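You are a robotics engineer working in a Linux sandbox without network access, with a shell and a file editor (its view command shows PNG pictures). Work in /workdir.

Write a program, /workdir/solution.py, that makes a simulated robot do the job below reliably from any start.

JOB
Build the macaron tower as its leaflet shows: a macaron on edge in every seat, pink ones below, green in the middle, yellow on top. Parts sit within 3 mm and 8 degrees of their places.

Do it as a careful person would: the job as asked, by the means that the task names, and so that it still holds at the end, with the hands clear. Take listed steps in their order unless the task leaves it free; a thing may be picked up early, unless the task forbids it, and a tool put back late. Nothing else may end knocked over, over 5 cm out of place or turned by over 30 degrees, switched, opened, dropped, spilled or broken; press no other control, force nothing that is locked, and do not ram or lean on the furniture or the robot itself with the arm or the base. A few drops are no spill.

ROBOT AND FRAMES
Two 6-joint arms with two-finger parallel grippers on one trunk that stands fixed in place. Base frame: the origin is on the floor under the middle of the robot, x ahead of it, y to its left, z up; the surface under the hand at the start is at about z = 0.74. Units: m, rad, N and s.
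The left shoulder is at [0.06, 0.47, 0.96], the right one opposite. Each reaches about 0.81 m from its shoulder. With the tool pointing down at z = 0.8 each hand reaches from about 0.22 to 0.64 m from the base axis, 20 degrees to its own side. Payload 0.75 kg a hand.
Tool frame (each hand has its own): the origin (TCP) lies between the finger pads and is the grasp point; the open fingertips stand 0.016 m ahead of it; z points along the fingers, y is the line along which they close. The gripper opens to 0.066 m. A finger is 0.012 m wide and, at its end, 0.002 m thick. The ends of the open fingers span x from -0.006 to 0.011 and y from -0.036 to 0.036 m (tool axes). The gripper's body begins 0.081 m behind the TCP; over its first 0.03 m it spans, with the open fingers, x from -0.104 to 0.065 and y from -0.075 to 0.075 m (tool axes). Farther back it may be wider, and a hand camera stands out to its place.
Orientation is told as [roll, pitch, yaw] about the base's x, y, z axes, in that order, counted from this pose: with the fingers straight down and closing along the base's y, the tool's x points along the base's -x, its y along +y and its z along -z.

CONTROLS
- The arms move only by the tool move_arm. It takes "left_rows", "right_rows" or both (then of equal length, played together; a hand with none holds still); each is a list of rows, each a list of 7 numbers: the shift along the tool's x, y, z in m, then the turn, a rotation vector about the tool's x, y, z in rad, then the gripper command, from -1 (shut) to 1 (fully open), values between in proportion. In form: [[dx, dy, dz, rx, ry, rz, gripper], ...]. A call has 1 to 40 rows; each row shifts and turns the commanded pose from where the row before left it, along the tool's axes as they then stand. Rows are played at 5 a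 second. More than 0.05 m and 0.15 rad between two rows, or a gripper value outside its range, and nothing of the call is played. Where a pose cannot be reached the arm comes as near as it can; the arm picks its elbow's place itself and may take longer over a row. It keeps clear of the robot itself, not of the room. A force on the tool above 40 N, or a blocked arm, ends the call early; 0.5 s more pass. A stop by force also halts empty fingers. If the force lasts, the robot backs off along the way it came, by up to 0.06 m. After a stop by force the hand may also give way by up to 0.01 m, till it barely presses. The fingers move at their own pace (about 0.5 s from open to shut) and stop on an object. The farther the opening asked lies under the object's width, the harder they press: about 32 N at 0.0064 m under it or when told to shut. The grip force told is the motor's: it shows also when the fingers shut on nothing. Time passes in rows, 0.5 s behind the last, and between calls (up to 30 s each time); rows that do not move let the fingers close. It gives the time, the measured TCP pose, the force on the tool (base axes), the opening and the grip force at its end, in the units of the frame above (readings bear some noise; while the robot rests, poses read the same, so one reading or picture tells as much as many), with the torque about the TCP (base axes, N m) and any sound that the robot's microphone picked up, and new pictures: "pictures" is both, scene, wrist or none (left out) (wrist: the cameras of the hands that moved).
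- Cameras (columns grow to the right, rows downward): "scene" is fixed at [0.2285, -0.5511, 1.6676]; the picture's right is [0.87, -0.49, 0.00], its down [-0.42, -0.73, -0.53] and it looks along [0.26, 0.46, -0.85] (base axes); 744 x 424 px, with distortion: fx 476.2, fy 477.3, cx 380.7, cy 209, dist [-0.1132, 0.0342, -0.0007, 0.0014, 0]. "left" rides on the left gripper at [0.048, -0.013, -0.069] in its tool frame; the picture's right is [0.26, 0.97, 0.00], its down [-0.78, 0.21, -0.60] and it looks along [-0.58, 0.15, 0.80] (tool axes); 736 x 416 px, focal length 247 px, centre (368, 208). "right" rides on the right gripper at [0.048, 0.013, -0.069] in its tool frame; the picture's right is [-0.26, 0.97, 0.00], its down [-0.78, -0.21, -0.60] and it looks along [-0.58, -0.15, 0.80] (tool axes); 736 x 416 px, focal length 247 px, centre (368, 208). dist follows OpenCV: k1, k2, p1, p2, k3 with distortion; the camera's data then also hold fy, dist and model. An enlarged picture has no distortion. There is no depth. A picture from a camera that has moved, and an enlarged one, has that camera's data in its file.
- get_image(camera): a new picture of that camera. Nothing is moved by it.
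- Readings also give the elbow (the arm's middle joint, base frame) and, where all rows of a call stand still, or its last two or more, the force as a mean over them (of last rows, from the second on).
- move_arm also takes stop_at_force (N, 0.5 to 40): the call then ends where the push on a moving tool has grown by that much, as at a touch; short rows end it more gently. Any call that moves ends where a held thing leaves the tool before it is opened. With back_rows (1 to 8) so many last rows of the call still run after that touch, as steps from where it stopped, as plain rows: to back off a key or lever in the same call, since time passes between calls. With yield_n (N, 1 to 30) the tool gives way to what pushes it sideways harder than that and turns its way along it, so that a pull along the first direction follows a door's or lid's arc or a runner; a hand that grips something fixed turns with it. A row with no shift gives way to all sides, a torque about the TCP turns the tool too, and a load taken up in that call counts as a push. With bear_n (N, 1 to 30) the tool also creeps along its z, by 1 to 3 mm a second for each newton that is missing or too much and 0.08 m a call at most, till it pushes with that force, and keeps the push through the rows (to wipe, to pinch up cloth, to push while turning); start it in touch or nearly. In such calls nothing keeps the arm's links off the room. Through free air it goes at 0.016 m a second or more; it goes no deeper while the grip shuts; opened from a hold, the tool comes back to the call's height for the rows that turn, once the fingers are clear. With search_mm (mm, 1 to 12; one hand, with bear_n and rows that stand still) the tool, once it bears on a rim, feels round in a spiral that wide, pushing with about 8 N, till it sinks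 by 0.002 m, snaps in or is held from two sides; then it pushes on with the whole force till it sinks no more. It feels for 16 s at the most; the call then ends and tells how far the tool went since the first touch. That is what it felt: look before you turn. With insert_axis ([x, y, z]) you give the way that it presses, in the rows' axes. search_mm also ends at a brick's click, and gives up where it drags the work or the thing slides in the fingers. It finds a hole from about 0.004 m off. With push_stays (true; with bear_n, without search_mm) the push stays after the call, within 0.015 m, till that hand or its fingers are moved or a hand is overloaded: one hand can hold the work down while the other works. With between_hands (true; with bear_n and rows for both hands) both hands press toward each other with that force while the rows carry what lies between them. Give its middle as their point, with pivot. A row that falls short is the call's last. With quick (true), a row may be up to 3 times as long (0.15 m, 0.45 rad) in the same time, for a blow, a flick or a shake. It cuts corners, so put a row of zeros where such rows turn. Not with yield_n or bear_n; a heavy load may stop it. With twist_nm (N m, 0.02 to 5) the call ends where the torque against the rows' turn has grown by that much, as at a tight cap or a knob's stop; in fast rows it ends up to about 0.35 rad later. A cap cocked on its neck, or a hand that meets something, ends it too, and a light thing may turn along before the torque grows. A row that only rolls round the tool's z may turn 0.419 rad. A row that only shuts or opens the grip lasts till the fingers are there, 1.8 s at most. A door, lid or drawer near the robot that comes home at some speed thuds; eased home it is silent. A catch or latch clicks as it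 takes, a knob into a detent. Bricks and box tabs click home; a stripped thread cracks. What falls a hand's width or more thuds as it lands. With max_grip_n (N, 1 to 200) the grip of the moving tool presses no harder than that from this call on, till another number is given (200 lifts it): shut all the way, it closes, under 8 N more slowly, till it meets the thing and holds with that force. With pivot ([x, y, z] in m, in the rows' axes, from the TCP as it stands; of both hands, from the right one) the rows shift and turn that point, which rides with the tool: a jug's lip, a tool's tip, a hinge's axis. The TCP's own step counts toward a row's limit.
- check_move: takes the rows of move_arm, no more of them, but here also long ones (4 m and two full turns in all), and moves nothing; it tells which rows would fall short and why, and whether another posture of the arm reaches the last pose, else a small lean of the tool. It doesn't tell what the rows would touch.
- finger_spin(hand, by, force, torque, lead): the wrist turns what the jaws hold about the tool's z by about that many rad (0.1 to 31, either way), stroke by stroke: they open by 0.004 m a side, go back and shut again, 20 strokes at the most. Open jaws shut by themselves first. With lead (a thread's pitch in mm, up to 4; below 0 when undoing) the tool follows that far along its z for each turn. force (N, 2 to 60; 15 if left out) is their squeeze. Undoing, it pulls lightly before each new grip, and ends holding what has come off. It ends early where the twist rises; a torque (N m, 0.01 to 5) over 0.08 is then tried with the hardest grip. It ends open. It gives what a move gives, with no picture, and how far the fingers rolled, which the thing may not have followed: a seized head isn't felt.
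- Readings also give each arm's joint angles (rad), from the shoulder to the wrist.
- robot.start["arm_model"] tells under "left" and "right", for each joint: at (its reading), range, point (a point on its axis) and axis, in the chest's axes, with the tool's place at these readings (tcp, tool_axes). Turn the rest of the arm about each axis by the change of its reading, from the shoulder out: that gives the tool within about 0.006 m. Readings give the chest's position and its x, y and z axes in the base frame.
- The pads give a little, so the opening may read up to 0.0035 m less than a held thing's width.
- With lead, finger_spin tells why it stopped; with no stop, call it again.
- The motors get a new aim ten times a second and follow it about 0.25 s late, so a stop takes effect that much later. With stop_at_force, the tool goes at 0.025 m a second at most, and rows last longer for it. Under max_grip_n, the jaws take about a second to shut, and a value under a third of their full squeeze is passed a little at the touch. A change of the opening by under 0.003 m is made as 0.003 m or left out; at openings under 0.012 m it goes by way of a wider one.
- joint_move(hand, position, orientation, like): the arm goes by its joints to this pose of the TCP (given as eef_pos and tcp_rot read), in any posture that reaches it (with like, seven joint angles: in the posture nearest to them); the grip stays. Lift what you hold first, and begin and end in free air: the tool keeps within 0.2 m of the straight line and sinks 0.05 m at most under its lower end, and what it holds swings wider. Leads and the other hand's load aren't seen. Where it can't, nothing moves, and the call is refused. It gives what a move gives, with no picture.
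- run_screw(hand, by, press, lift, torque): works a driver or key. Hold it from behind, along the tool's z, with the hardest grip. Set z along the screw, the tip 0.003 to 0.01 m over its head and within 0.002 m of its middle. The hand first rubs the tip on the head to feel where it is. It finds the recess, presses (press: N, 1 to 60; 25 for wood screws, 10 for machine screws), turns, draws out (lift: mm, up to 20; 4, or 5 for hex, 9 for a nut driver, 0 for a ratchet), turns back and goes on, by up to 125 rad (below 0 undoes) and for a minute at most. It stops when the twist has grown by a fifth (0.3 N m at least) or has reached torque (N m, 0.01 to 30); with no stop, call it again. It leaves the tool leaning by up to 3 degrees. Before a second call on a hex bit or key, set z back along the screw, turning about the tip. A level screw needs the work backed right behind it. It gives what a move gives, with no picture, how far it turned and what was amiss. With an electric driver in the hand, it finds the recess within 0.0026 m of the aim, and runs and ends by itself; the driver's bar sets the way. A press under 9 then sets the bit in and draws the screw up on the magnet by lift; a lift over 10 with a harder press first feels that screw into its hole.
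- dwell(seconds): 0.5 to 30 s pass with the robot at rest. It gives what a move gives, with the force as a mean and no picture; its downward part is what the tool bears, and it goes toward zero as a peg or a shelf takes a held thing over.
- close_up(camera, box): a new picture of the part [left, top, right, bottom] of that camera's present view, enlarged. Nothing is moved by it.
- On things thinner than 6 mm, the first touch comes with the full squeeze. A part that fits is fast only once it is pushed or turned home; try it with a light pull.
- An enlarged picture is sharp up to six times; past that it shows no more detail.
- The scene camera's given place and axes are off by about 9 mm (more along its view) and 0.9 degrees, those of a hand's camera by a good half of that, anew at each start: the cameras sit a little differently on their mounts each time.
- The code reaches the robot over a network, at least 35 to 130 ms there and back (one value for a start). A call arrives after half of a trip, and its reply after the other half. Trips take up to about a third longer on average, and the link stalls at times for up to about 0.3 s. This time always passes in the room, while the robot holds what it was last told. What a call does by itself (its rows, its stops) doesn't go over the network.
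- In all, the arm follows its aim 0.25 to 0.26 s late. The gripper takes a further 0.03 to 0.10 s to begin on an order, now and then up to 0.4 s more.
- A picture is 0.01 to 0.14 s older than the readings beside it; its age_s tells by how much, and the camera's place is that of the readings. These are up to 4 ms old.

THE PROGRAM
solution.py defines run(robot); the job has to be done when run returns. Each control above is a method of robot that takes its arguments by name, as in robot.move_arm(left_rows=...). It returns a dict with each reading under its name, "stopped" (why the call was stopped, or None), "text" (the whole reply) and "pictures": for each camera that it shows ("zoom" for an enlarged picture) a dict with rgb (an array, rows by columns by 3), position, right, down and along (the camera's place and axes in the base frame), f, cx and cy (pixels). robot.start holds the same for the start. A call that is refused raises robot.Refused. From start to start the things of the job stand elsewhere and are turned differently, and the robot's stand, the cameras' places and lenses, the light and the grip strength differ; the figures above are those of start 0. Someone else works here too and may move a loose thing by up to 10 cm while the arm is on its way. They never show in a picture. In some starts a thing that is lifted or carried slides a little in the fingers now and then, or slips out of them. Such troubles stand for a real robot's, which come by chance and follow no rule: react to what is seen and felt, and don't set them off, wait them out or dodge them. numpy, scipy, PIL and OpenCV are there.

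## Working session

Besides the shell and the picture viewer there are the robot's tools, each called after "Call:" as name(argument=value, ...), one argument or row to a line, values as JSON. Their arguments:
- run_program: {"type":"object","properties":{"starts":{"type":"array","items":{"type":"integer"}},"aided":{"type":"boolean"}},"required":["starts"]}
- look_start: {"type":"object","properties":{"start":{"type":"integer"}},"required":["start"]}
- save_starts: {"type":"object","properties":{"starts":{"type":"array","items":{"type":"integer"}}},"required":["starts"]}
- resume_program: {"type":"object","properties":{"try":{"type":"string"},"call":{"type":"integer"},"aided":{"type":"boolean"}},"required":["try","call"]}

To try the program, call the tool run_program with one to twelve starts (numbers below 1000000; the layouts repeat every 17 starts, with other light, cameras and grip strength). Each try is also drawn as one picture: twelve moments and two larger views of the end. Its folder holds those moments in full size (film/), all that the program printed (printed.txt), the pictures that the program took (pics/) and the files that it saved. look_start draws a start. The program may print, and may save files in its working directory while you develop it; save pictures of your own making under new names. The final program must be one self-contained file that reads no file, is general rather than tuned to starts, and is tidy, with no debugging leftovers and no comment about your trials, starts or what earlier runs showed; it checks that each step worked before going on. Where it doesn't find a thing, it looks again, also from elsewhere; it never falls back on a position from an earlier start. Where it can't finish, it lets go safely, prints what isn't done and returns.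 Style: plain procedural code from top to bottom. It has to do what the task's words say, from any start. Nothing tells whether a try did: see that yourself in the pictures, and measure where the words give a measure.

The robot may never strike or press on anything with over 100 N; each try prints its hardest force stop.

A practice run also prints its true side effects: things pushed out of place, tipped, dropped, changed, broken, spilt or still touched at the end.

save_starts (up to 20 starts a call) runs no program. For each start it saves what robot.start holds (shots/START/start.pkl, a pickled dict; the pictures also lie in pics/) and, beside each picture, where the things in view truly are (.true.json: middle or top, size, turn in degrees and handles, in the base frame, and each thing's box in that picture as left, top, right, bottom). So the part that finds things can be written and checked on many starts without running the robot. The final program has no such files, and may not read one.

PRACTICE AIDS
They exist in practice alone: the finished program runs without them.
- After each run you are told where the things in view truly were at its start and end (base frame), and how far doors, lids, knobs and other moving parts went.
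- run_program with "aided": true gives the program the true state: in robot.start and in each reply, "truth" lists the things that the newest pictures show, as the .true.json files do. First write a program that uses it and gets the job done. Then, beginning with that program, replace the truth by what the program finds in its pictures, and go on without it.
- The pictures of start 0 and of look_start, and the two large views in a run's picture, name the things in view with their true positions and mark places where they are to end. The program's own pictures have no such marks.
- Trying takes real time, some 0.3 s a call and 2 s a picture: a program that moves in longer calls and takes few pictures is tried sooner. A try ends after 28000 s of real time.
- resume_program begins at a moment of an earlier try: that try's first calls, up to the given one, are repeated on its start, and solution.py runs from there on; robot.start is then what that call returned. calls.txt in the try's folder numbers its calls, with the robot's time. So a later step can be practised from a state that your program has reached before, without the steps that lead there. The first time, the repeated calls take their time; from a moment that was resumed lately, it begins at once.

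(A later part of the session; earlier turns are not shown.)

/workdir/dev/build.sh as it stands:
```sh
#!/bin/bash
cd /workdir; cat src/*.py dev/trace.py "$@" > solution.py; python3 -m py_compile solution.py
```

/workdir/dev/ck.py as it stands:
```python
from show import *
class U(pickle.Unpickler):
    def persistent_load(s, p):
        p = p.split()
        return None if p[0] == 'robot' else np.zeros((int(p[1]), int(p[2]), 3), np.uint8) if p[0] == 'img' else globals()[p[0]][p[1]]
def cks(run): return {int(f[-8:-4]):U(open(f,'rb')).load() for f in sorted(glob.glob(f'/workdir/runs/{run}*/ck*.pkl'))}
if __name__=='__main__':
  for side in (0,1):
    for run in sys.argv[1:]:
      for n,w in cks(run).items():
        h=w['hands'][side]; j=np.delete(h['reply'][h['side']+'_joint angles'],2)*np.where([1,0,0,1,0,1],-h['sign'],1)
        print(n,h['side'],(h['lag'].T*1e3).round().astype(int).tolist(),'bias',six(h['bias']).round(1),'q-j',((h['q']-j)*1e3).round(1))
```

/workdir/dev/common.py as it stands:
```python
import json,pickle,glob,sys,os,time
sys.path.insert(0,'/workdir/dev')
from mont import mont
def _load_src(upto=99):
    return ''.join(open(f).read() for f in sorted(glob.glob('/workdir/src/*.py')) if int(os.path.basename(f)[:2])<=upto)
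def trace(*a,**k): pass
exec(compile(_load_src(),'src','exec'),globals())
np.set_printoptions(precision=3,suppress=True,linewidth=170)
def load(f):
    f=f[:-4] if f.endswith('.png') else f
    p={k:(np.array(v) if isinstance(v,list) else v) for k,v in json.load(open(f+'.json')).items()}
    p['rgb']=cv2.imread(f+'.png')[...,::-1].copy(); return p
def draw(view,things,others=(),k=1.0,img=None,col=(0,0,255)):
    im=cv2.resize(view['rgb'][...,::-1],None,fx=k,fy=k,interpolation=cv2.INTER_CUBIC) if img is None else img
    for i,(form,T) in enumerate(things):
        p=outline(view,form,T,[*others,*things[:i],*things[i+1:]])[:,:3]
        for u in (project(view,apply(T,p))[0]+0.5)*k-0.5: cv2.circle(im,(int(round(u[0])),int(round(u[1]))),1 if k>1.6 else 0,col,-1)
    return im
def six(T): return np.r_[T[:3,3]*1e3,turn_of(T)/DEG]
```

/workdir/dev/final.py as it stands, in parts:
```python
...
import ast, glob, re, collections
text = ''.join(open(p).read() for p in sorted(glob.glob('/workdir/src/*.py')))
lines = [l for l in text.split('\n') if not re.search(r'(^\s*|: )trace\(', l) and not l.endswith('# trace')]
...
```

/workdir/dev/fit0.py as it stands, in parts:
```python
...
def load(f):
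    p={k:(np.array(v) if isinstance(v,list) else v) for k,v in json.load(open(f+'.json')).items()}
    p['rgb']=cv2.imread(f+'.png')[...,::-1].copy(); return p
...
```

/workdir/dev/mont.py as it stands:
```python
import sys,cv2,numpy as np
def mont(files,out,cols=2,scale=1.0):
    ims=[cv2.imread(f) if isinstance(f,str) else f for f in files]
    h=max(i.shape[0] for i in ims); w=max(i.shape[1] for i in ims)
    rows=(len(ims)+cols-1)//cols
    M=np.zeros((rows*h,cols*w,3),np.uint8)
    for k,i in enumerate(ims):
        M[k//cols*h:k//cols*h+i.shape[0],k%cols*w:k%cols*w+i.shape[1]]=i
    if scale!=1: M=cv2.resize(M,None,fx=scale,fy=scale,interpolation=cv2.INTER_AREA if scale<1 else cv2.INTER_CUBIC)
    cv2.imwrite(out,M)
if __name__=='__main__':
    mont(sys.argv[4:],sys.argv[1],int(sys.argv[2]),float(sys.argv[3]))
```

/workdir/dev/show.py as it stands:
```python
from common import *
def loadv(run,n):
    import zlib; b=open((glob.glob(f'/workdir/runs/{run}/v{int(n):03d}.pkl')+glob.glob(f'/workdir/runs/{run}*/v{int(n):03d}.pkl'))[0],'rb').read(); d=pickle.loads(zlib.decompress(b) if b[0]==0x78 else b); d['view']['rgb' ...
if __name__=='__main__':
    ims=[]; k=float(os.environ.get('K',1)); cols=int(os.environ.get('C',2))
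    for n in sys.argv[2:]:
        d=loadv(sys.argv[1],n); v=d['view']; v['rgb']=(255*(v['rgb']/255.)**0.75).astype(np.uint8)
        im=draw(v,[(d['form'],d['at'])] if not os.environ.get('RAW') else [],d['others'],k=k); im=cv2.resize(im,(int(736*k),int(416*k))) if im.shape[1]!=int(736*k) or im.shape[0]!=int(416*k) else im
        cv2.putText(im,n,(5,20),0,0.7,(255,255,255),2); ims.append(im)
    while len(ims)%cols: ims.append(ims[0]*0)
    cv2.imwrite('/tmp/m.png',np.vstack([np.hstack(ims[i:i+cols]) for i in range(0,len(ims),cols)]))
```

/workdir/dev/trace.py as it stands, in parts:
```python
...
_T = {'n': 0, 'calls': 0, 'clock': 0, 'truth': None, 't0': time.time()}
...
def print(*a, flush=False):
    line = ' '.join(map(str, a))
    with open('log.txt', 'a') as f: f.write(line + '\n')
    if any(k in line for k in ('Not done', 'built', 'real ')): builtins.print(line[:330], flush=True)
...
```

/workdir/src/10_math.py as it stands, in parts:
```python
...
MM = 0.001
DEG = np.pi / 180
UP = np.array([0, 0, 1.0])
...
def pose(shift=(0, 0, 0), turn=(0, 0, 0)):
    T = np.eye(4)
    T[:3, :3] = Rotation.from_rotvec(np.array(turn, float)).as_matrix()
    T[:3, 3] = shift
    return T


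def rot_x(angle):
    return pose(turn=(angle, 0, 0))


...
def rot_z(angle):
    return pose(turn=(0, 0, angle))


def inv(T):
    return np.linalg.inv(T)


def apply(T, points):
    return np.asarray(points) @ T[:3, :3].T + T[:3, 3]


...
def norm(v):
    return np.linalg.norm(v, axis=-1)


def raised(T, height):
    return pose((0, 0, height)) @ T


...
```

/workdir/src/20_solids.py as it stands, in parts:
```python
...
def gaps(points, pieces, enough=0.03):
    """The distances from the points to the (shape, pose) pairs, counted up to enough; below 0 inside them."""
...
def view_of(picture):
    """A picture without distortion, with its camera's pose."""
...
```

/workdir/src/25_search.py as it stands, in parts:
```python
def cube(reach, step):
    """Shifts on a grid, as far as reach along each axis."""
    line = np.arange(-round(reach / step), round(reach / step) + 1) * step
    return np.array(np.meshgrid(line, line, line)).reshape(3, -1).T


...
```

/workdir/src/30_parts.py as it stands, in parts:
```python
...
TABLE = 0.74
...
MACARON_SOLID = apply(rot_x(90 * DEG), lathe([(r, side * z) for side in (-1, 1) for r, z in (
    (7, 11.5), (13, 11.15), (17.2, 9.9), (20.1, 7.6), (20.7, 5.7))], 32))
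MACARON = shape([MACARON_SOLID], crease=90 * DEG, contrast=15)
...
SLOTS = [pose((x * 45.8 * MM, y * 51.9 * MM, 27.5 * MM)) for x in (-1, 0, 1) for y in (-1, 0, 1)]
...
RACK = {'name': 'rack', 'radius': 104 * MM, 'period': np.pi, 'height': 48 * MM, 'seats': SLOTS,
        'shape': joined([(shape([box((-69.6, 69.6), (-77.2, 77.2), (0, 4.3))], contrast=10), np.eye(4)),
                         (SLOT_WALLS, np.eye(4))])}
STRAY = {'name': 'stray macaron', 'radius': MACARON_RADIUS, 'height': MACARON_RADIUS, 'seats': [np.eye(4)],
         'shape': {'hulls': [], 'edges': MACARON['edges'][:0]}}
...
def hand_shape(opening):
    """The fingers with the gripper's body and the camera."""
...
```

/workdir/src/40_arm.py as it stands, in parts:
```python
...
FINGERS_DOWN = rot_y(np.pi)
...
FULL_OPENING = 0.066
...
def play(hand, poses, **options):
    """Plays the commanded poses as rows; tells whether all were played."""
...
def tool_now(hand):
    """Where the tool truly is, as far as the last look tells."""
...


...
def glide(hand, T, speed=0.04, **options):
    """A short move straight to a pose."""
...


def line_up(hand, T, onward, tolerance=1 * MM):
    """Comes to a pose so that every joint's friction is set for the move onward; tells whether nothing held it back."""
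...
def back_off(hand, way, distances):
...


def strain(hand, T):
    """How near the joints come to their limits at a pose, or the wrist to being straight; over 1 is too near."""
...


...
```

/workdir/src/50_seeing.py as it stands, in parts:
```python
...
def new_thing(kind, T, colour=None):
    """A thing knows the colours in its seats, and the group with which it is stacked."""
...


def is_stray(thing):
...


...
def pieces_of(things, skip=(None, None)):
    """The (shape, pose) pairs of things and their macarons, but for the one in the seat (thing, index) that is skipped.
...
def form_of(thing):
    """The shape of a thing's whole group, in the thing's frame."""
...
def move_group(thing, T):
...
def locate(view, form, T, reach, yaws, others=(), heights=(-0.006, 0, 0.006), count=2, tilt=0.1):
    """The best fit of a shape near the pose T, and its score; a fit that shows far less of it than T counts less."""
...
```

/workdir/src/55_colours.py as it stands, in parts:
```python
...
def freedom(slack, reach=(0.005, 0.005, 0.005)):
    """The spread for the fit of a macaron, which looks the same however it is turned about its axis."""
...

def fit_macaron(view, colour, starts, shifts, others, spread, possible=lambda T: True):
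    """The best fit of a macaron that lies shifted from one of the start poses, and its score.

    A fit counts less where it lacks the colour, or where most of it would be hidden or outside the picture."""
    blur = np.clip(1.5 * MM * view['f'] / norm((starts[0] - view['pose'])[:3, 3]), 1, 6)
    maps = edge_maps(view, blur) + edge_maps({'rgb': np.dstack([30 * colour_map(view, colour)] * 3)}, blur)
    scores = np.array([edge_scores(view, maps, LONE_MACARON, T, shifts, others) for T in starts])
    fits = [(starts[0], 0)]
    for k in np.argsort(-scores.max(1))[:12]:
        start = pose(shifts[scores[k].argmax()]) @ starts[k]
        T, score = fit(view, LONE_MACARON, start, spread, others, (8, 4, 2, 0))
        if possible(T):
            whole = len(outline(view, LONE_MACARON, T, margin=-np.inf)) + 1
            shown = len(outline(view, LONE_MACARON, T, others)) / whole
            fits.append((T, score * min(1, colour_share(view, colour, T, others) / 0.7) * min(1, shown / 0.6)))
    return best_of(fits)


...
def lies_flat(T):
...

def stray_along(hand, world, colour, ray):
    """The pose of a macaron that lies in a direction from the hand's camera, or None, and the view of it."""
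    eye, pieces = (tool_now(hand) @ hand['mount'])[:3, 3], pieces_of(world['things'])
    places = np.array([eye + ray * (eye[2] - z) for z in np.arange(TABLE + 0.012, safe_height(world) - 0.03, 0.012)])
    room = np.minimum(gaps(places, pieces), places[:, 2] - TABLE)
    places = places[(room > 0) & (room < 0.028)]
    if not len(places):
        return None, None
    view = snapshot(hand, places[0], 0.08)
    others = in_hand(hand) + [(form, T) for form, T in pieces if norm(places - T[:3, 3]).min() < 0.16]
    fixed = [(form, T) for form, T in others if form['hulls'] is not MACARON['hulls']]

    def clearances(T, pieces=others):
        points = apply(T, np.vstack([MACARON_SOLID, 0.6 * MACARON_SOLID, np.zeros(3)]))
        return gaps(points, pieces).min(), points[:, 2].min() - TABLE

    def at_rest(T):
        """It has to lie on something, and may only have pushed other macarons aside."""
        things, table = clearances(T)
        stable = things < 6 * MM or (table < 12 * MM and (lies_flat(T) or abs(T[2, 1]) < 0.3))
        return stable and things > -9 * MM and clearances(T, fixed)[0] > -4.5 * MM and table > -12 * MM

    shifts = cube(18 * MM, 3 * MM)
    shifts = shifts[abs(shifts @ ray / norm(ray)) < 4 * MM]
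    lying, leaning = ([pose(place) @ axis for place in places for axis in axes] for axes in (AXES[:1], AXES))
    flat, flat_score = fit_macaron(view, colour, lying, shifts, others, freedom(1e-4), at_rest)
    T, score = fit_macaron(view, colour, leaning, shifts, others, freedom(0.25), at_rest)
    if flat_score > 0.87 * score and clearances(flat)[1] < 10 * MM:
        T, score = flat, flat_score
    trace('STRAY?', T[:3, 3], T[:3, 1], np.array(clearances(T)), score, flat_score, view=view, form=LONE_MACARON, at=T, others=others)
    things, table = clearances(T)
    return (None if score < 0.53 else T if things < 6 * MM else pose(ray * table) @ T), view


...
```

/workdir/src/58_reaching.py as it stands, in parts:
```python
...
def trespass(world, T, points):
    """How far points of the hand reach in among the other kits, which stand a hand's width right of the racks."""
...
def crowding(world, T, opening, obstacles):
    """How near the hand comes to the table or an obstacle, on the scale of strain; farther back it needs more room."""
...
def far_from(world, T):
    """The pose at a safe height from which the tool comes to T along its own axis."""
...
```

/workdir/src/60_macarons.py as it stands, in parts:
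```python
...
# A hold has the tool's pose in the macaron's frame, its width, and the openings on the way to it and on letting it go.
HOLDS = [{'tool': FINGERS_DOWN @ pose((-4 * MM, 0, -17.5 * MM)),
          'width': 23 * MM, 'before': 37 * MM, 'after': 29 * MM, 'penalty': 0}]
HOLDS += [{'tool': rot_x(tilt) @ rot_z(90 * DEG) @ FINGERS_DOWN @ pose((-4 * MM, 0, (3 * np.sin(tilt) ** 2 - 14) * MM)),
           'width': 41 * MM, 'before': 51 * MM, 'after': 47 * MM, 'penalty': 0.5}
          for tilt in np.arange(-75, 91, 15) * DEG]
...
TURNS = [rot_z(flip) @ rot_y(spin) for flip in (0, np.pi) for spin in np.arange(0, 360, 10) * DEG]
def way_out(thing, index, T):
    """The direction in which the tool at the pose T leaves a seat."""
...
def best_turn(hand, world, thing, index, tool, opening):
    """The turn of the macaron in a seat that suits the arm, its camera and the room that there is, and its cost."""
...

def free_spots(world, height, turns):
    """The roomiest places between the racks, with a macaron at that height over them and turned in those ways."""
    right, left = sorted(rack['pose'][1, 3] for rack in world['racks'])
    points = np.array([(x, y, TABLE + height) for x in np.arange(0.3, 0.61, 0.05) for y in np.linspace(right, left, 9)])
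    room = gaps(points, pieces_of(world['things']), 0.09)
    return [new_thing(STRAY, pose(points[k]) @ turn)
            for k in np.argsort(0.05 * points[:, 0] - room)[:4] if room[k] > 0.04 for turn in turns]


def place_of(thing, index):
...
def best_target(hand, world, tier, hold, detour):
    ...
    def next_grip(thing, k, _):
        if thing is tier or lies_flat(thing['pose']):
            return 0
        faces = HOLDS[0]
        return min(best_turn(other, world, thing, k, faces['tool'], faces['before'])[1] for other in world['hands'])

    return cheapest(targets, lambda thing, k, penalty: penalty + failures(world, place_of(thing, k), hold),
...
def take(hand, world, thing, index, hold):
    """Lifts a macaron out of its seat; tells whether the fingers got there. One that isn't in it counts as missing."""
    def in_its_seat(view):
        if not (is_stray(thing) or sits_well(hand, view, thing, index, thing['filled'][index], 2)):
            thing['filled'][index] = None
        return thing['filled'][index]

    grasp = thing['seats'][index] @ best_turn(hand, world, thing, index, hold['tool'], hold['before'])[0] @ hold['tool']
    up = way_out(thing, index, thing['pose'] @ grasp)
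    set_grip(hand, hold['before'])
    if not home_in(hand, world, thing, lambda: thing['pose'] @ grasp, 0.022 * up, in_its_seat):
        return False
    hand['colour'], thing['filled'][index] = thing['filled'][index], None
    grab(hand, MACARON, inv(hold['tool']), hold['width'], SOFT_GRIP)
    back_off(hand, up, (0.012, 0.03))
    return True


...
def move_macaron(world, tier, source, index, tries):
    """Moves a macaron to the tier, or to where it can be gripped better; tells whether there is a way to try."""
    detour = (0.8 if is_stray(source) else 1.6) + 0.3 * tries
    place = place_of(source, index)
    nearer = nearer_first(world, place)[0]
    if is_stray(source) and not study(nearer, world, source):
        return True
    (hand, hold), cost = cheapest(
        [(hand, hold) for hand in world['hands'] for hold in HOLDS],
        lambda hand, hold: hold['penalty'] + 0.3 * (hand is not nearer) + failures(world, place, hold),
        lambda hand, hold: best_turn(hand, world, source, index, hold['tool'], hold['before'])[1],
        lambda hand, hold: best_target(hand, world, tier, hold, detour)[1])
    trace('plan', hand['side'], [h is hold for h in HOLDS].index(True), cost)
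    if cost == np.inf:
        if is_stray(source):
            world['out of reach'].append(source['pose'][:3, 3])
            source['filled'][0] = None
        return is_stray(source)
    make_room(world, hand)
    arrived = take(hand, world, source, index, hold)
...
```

```bash
cd /workdir/dev; cat > t_tilt.py <<'EOF'
from ck import *
w=U(open('/workdir/runs/039_start19/ck0156.pkl','rb')).load()
rack=w['racks'][1]; move_group(rack,pose((0.443,-0.342,TABLE))@rot_z(4*DEG)); w['right rack']=-0.342
move_group(w['top'],pose((0.68,-0.373,TABLE))); move_group(w['base'],pose((0.337,-0.009,TABLE))); move_group(w['racks'][0],pose((0.507,0.175,TABLE)))
rack['filled']=['green']*9; rack['filled'][1]=None; rack['filled'][3]=None
print([ (rack['pose']@s)[:2,3] for s in SLOTS])
w['things']=[t for t in w['things'] if not is_stray(t)]
hand=w['hands'][1]
for tilt in (10,15,20,25,30,35):
  for yaw in (-8,0,8):
    st=new_thing(STRAY,pose((0.447,-0.398,0.769))@rot_z((4+yaw)*DEG)@rot_x(tilt*DEG),'pink'); w['things'].append(st)
    hold=HOLDS[0]; obstacles=pieces_of(w['things'],(st,0)); rows=[]
    for turn in TURNS:
        T=st['pose']@turn@hold['tool']
        if T[2,2]>-np.cos(56*DEG): continue
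        near=pose(0.044*way_out(st,0,T))@T
        own=hand_shape(hold['before'])['edges'][:,:3]
        c=[0.5*np.arccos(min(1,-T[2,2]))**2+T[2,1]**2,max(strain(hand,T),strain(hand,near))+0.1*strain(hand,far_from(w,near)),0.1*trespass(w,T,own)/MM,crowding(w,T,hold['before'],obstacles)]
        rows.append(np.r_[c,c[0]+c[1]+c[3]])
    rows=np.array(rows); print(tilt,yaw,rows[rows[:,4].argmin()],[round(best_turn(hand,w,st,0,h['tool'],h['before'])[1],2) for h in HOLDS[:1]],flush=True)
    w['things'].pop()
EOF
python3 t_tilt.py
```

```text
[array([ 0.401, -0.397]), array([ 0.397, -0.345]), array([ 0.394, -0.293]), array([ 0.447, -0.394]), array([ 0.443, -0.342]), array([ 0.439, -0.29 ]), array([ 0.492, -0.391]), array([ 0.489, -0.339]), array([ 0.485, -0.287])]
10 -8 [0.06  0.413 0.042 0.075 0.548] [np.float64(0.55)]
10 0 [0.06  0.335 0.    0.025 0.42 ] [np.float64(0.42)]
10 8 [0.06  0.327 0.    0.032 0.42 ] [np.float64(0.42)]
15 -8 [0.473 0.381 0.267 0.319 1.173] [np.float64(1.24)]
15 0 [0.116 0.359 0.529 0.557 1.031] [np.float64(1.03)]
15 8 [0.116 0.349 0.468 0.504 0.969] [np.float64(0.97)]
20 -8 [0.542 0.407 0.818 0.885 1.834] [np.float64(1.83)]
20 0 [0.178 0.413 1.111 1.141 1.732] [np.float64(1.73)]
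20 8 [0.178 0.402 1.184 1.222 1.802] [np.float64(1.8)]
25 -8 [0.629 0.437 1.153 1.245 2.311] [np.float64(2.31)]
25 0 [0.274 0.445 1.659 1.696 2.415] [np.float64(2.41)]
25 8 [0.274 0.429 1.659 1.706 2.408] [np.float64(2.41)]
30 -8 [0.607 0.585 1.423 1.621 2.814] [inf]
30 0 [0.387 0.476 2.32  2.367 3.229] [inf]
30 8 [0.387 0.454 2.32  2.38  3.22 ] [inf]
35 -8 [0.727 0.609 1.579 1.809 3.145] [inf]
35 0 [0.516 0.504 3.333 3.397 4.416] [inf]
35 8 [0.516 0.476 3.333 3.414 4.406] [inf]
```

```bash
cd /workdir/dev; cat > /tmp/t.py <<'EOF'
import sys; sys.path.insert(0,'/workdir/dev')
from common import *
d='/workdir/runs/040_start58/pics/'
rack=new_thing(RACK,pose((0.443,-0.342,TABLE))@rot_z(4*DEG),'pink'); rack['filled'][1]=None; rack['filled'][3]=None
ims=[]
for n in ('225_right','233_right','239_right','245_right','250_right','255_right'):
    v=view_of(load(d+n)); form=form_of(rack)
    T,s=locate(v,form,rack['pose'],0.018,np.array([-5,0,5])*DEG)
    P,s2=locate(v,form,rack['pose'],0.045,np.array([-5,0,5])*DEG,count=6)
    print(n,v['pose'][:3,3],six(inv(rack['pose'])@T),round(s,2),six(inv(rack['pose'])@P),round(s2,2))
    ims.append(draw(v,[(form,T)]))
ims+= [cv2.imread(d+n+'.png') for n in ('246_zoom','247_zoom','248_zoom')]
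mont(ims,'/tmp/m.png',3,0.7)
EOF
python3 /tmp/t.py
```

```text
225_right [ 0.383 -0.352  1.028] [ 2.705 10.922  5.148  3.142  0.373 -1.698] 0.84 [ 2.705 10.922  5.148  3.142  0.373 -1.698] 0.84
233_right [ 0.378 -0.357  1.027] [ 2.831 10.721  5.286  3.141  0.338 -1.72 ] 0.85 [ 2.831 10.721  5.286  3.141  0.338 -1.72 ] 0.85
239_right [ 0.382 -0.314  1.028] [ 0.014 11.045  3.804  3.225  0.666 -1.598] 0.82 [ 0.014 11.045  3.804  3.225  0.666 -1.598] 0.82
245_right [ 0.385 -0.482  1.03 ] [12.508  8.963 10.71   2.641 -0.656 -1.689] 0.78 [12.508  8.963 10.71   2.641 -0.656 -1.689] 0.78
250_right [ 0.233 -0.387  0.991] [ 2.601  3.704  3.24   2.694  0.208 -2.135] 0.75 [ 2.606  3.715  3.235  2.715  0.206 -2.118] 0.75
255_right [ 0.391 -0.282  0.959] [ 0.585  5.621  3.812  3.199  0.343 -2.02 ] 0.73 [ 0.585  5.621  3.812  3.199  0.343 -2.02 ] 0.73
```

View /tmp/m.png

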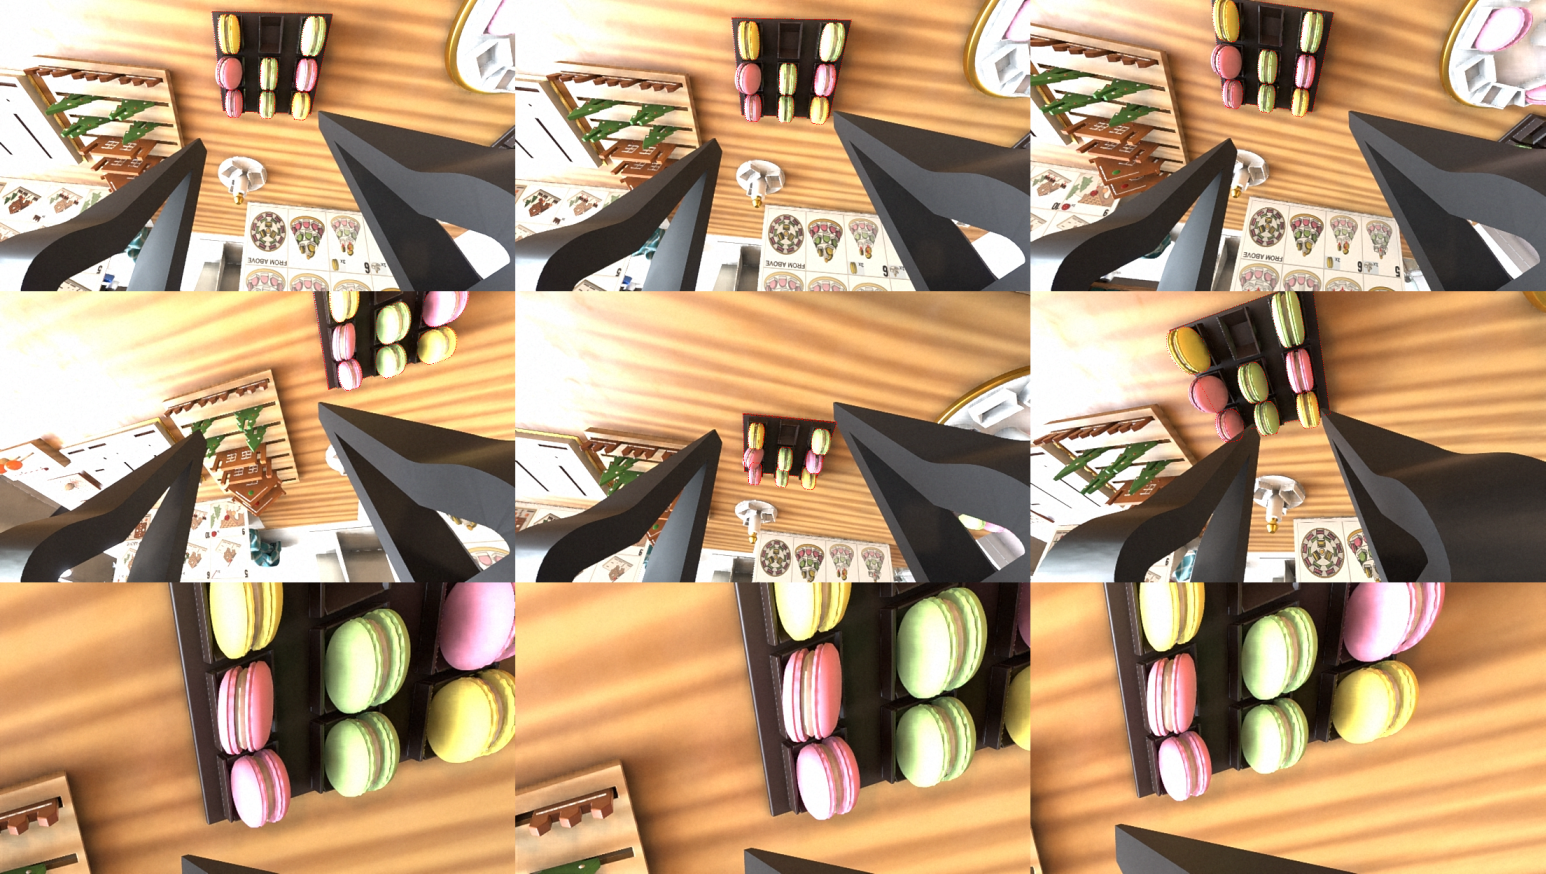

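```bash
cd /workdir; cp -r src bak/src_040; cat > dev/sub.py <<'EOF'
import glob, atexit
files = {p: open(p).read() for p in sorted(glob.glob('/workdir/src/*.py'))}
def sub(a, b):
    hits = [p for p, s in files.items() if a in s]
    assert len(hits) == 1 and files[hits[0]].count(a) == 1, (a, hits)
    files[hits[0]] = files[hits[0]].replace(a, b)
def save():
    for p, s in files.items(): open(p, 'w').write(s)
EOF
cd dev; python3 - <<'EOF'
from sub import *
sub('''def stray_along(hand, world, colour, ray):''', '''def clearances(T, pieces):
    """How far a macaron at the pose T is from the (shape, pose) pairs and from the table."""
    points = apply(T, np.vstack([MACARON_SOLID, 0.6 * MACARON_SOLID, np.zeros(3)]))
    return gaps(points, pieces).min(), points[:, 2].min() - TABLE


def at_rest(T, pieces):
    """Whether a macaron can lie at the pose T: on something, and at most pushing other macarons a little aside."""
    fixed = [(form, P) for form, P in pieces if form['hulls'] is not MACARON['hulls']]
    apart = all(norm((P - T)[:3, 3]) > 24 * MM for form, P in pieces if form['hulls'] is MACARON['hulls'])
    things, table = clearances(T, pieces)
    stable = things < 6 * MM or (table < 12 * MM and (lies_flat(T) or abs(T[2, 1]) < 0.3))
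    return stable and apart and things > -9 * MM and table > -12 * MM and clearances(T, fixed)[0] > -4.5 * MM


def stray_along(hand, world, colour, ray):''')
s = files['/workdir/src/55_colours.py']
a = s.index("    fixed = [(form, T) for form, T in others if form['hulls'] is not"); b = s.index("    shifts = cube(18 * MM, 3 * MM)\n    shifts = shifts[abs(shifts @ ray")
files['/workdir/src/55_colours.py'] = s[:a] + s[b:]
sub("freedom(1e-4), at_rest)", "freedom(1e-4), at_rest)")
sub("def fit_macaron(view, colour, starts, shifts, others, spread, possible=lambda T: True):", "def fit_macaron(view, colour, starts, shifts, others, spread, possible=lambda T, others: True):")
sub("        if possible(T):", "        if possible(T, others):")
sub("clearances(flat)[1]", "clearances(flat, others)[1]")
sub("np.array(clearances(T)), score", "np.array(clearances(T, others)), score")
sub("""    things, table = clearances(T)
    return (None""", """    things, table = clearances(T, others)
    return (None""")
sub('''HOLDS = [{'tool': FINGERS_DOWN @ pose((-4 * MM, 0, -17.5 * MM)),
          'width': 23 * MM, 'before': 37 * MM, 'after': 29 * MM, 'penalty': 0}]
''', '''# One that is taken at a slant rights a leaning macaron as the fingers shut.
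HOLDS = [{'tool': FINGERS_DOWN @ pose((-4 * MM, 0, -17.5 * MM)), 'slant': slant,
          'width': 23 * MM, 'before': (37 + 20 * abs(slant)) * MM, 'after': 29 * MM, 'penalty': 3 * abs(slant)}
         for slant in np.array([0, -15, 15, -25, 25]) * DEG]
''')
sub("""           'width': 41 * MM, 'before': 51 * MM,""", """           'slant': 0, 'width': 41 * MM, 'before': 51 * MM,""")
sub('''def free_spots(world, height, turns):''', '''def best_grasp(hand, world, thing, index, hold):
    """The tool's best pose for taking a hold of the macaron in a seat, in the thing's frame, and its cost."""
    tool = rot_x(hold['slant']) @ hold['tool']
    turn, cost = best_turn(hand, world, thing, index, tool, hold['before'])
    return None if turn is None else thing['seats'][index] @ turn @ tool, cost


def free_spots(world, height, turns):''')
sub("""        faces = HOLDS[0]
        return min(best_turn(other, world, thing, k, faces['tool'], faces['before'])[1] for other in world['hands'])
""", """        return min(best_grasp(other, world, thing, k, HOLDS[0])[1] for other in world['hands'])
""")
sub("""    grasp = thing['seats'][index] @ best_turn(hand, world, thing, index, hold['tool'], hold['before'])[0] @ hold['tool']
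""", """    grasp = best_grasp(hand, world, thing, index, hold)[0]
""")
sub("""        [(hand, hold) for hand in world['hands'] for hold in HOLDS],
""", """        [(hand, hold) for hand in world['hands'] for hold in HOLDS if is_stray(source) or not hold['slant']],
""")
sub("""        lambda hand, hold: best_turn(hand, world, source, index, hold['tool'], hold['before'])[1],
""", """        lambda hand, hold: best_grasp(hand, world, source, index, hold)[1],
""")
save()
EOF
sed -i 's/\[round(best_turn(hand,w,st,0,h\[.tool.\],h\[.before.\])\[1\],2) for h in HOLDS\[:1\]\]/np.array([best_grasp(hand,w,st,0,h)[1]+h["penalty"] for h in HOLDS[:5]])/; s/for tilt in (10,15,20,25,30,35)/for tilt in (10,20,25,30,35,45)/; s/for yaw in (-8,0,8)/for yaw in (0,)/' t_tilt.py; python3 t_tilt.py; sed -n '/^def stray_along/,/^def find_macaron/p' ../src/55_colours.py; grep -n "HOLDS\[" *.py | cut -c1-120
```

```text
[array([ 0.401, -0.397]), array([ 0.397, -0.345]), array([ 0.394, -0.293]), array([ 0.447, -0.394]), array([ 0.443, -0.342]), array([ 0.439, -0.29 ]), array([ 0.492, -0.391]), array([ 0.489, -0.339]), array([ 0.485, -0.287])]
10 0 [0.06  0.335 0.    0.025 0.42 ] [0.42  1.145 1.566 1.903 1.98 ]
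20 0 [0.178 0.413 1.111 1.141 1.732] [1.732 1.122   inf 1.689 2.039]
25 0 [0.274 0.445 1.659 1.696 2.415] [2.415 1.404 2.321 1.623 2.036]
30 0 [0.387 0.476 2.32  2.367 3.229] [  inf 2.046 2.622 1.649 2.821]
35 0 [0.516 0.504 3.333 3.397 4.416] [  inf 2.696 2.826 2.108 2.978]
45 0 [0.916 0.893 4.767 4.994 6.803] [  inf   inf   inf 2.769 3.112]
def stray_along(hand, world, colour, ray):
    """The pose of a macaron that lies in a direction from the hand's camera, or None, and the view of it."""
    eye, pieces = (tool_now(hand) @ hand['mount'])[:3, 3], pieces_of(world['things'])
    places = np.array([eye + ray * (eye[2] - z) for z in np.arange(TABLE + 0.012, safe_height(world) - 0.03, 0.012)])
    room = np.minimum(gaps(places, pieces), places[:, 2] - TABLE)
    places = places[(room > 0) & (room < 0.028)]
    if not len(places):
        return None, None
    view = snapshot(hand, places[0], 0.08)
    others = in_hand(hand) + [(form, T) for form, T in pieces if norm(places - T[:3, 3]).min() < 0.16]
    shifts = cube(18 * MM, 3 * MM)
    shifts = shifts[abs(shifts @ ray / norm(ray)) < 4 * MM]
    lying, leaning = ([pose(place) @ axis for place in places for axis in axes] for axes in (AXES[:1], AXES))
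    flat, flat_score = fit_macaron(view, colour, lying, shifts, others, freedom(1e-4), at_rest)
    T, score = fit_macaron(view, colour, leaning, shifts, others, freedom(0.25), at_rest)
    if flat_score > 0.87 * score and clearances(flat, others)[1] < 10 * MM:
        T, score = flat, flat_score
    trace('STRAY?', T[:3, 3], T[:3, 1], np.array(clearances(T, others)), score, flat_score, view=view, form=LONE_MACARON, at=T, others=others)
    things, table = clearances(T, others)
    return (None if score < 0.53 else T if things < 6 * MM else pose(ray * table) @ T), view


def find_macaron(world, tier, colour):
e12.py:4:    hold = HOLDS[0]
stress3.py:19:    if _MODE['drop'] and hold is HOLDS[0]:
stress3.py:23:            T = pose(p) @ rot_z(azimuth_of(p - hand['shoulder']) + d.uniform(-1.5, 1.5)) @ rot_x(d.choice(
t_held3.py:7:    hold=HOLDS[0] if face else min(HOLDS[1:],key=lambda h:np.arccos(min(1,abs(inv(h['tool'])[:3,1]@old[:3,1
t_tilt.py:12:    hold=HOLDS[0]; obstacles=pieces_of(w['things'],(st,0)); rows=[]
t_tilt.py:20:    rows=np.array(rows); print(tilt,yaw,rows[rows[:,4].argmin()],np.array([best_grasp(hand,w,st,0,h)[1]+h["
```

```bash
cd /workdir; cat > dev/stress4.py <<'EOF'
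# ---- development only: leaves macarons leaning in their rack slot, and makes the planner prefer slanted holds
_DROP = {'p': 0.3, 'dice': None}
_take, _best_grasp = take, best_grasp
def _plain(world): return abs(world['right rack'] + 0.342) < 0.012 and abs(world['racks'][0]['pose'][1, 3] - 0.175) < 0.025
def best_grasp(hand, world, thing, index, hold):
    grasp, cost = _best_grasp(hand, world, thing, index, hold)
    leaning = is_stray(thing) and 0.25 < abs(thing['pose'][2, 1]) < 0.8 and not _plain(world)
    return grasp, cost + 1.5 * (leaning and not hold['slant'])
def take(hand, world, thing, index, hold):
    if _DROP['dice'] is None: _DROP['dice'] = np.random.default_rng(int(abs(hand['given'].sum() + hand['mount'].sum()) * 1e7) + _T['calls'])
    done, d = _take(hand, world, thing, index, hold), _DROP['dice']
    if done and hand['held'] is not None and hold is HOLDS[0] and not is_stray(thing) and not _plain(world) and d.random() < _DROP['p']:
        options = []
        for sign in d.permutation([-1, 1]):
            now = tool_now(hand) @ hand['held']; centre = place_of(thing, index)
            axis = np.cross(now[:3, 1], UP) * sign; aside = np.cross(axis, UP)
            T = pose(centre + aside * d.uniform(0.004, 0.009) + UP * 0.007) @ pose(turn=axis * d.uniform(24, 32) * DEG) @ pose(-now[:3, 3]) @ tool_now(hand)
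            if strain(hand, T) < 1 and crowding(world, T, 0.03, pieces_of(world['things'])) < 1: options.append(T)
        if options:
            T = options[0]
            glide(hand, raised(T, 0.025), 0.08); line_up(hand, raised(T, 0.02), T); glide(hand, T)
            grip = hand['grip']
            hand['grip'] = float(np.clip(2 * (hand['opening'] + 0.004) / FULL_OPENING - 1, -1, 1)); play(hand, [hand['command']] * 3)
            trace('DROP', tool_now(hand)[:3, 3])
            back_off(hand, -T[:3, 2], (0.015, 0.04))
            hand['grip'] = grip; play(hand, [hand['command']] * 3); hand['held'] = None
    return done
EOF
dev/build.sh dev/stress4.py; mkdir -p keep; for s in 56 57 59 60 61 62 63 64 65 66 67; do ls runs/040_start$s/pics/*.png | tail -1; done; ls runs/040_start56/film
```

```text
runs/040_start56/pics/903_left.png
runs/040_start57/pics/853_right.png
runs/040_start59/pics/768_right.png
runs/040_start60/pics/836_left.png
runs/040_start61/pics/833_left.png
runs/040_start62/pics/944_left.png
runs/040_start63/pics/801_left.png
runs/040_start64/pics/898_left.png
runs/040_start65/pics/911_left.png
runs/040_start66/pics/815_left.png
runs/040_start67/pics/845_left.png
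00_0s.png
01_29s.png
02_78s.png
03_145s.png
04_212s.png
05_331s.png
06_461s.png
07_673s.png
08_787s.png
09_984s.png
10_1153s.png
11_1353s.png
```

```bash
cd /workdir; cat > dev/ends.py <<'EOF'
"""Montage of each try's last hand picture, cut around the tower."""
import sys,glob,cv2,numpy as np
from mont import mont
ims=[]
for d in sorted(glob.glob(f'/workdir/runs/{sys.argv[1]}*')):
    f=sorted(glob.glob(d+'/pics/*.png'),key=lambda f:int(f.split('/')[-1].split('_')[0]))[-1]
    im=cv2.imread(f)[:330,150:590].copy(); cv2.putText(im,d.split('_')[-1],(5,22),0,0.7,(255,0,0),2); ims.append(im)
mont(ims,'/tmp/m.png',4,0.9)
EOF
cd dev; python3 ends.py 040
```

```text
(no output)
```

View /tmp/m.png

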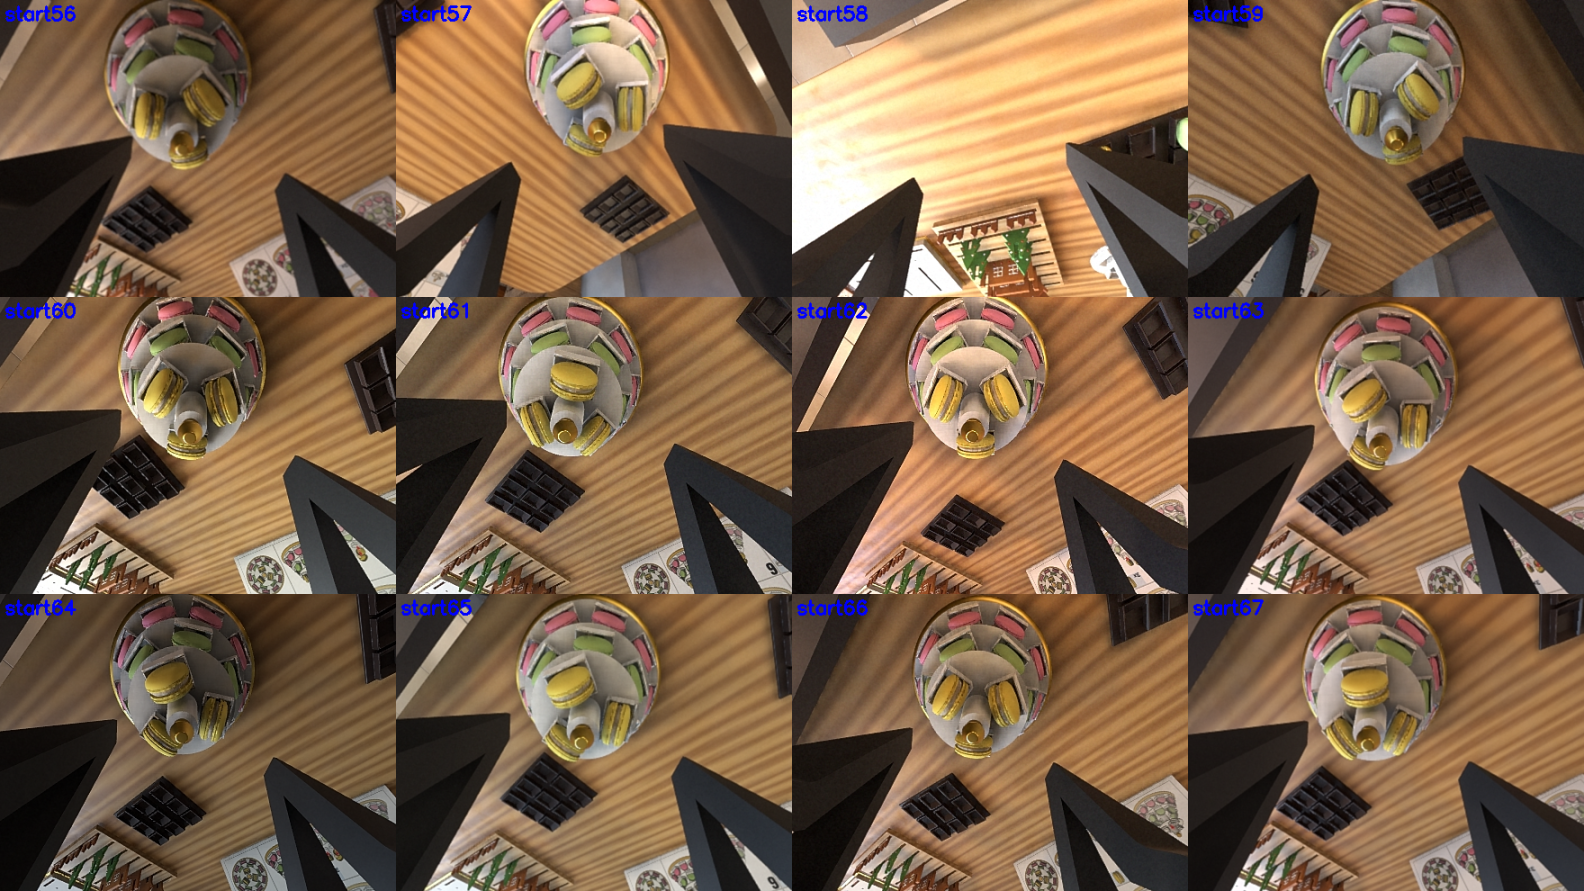

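```bash
cd /workdir; for s in 56 57 59 60 61 62 63 64 65 66 67; do rm -rf runs/040_start$s/pics; done; rm -rf runs/038_start*/pics runs/038_start19/v*.pkl runs/039_start19/pics runs/039_start19/v*.pkl; du -sh runs
```

```text
584M	runs
```

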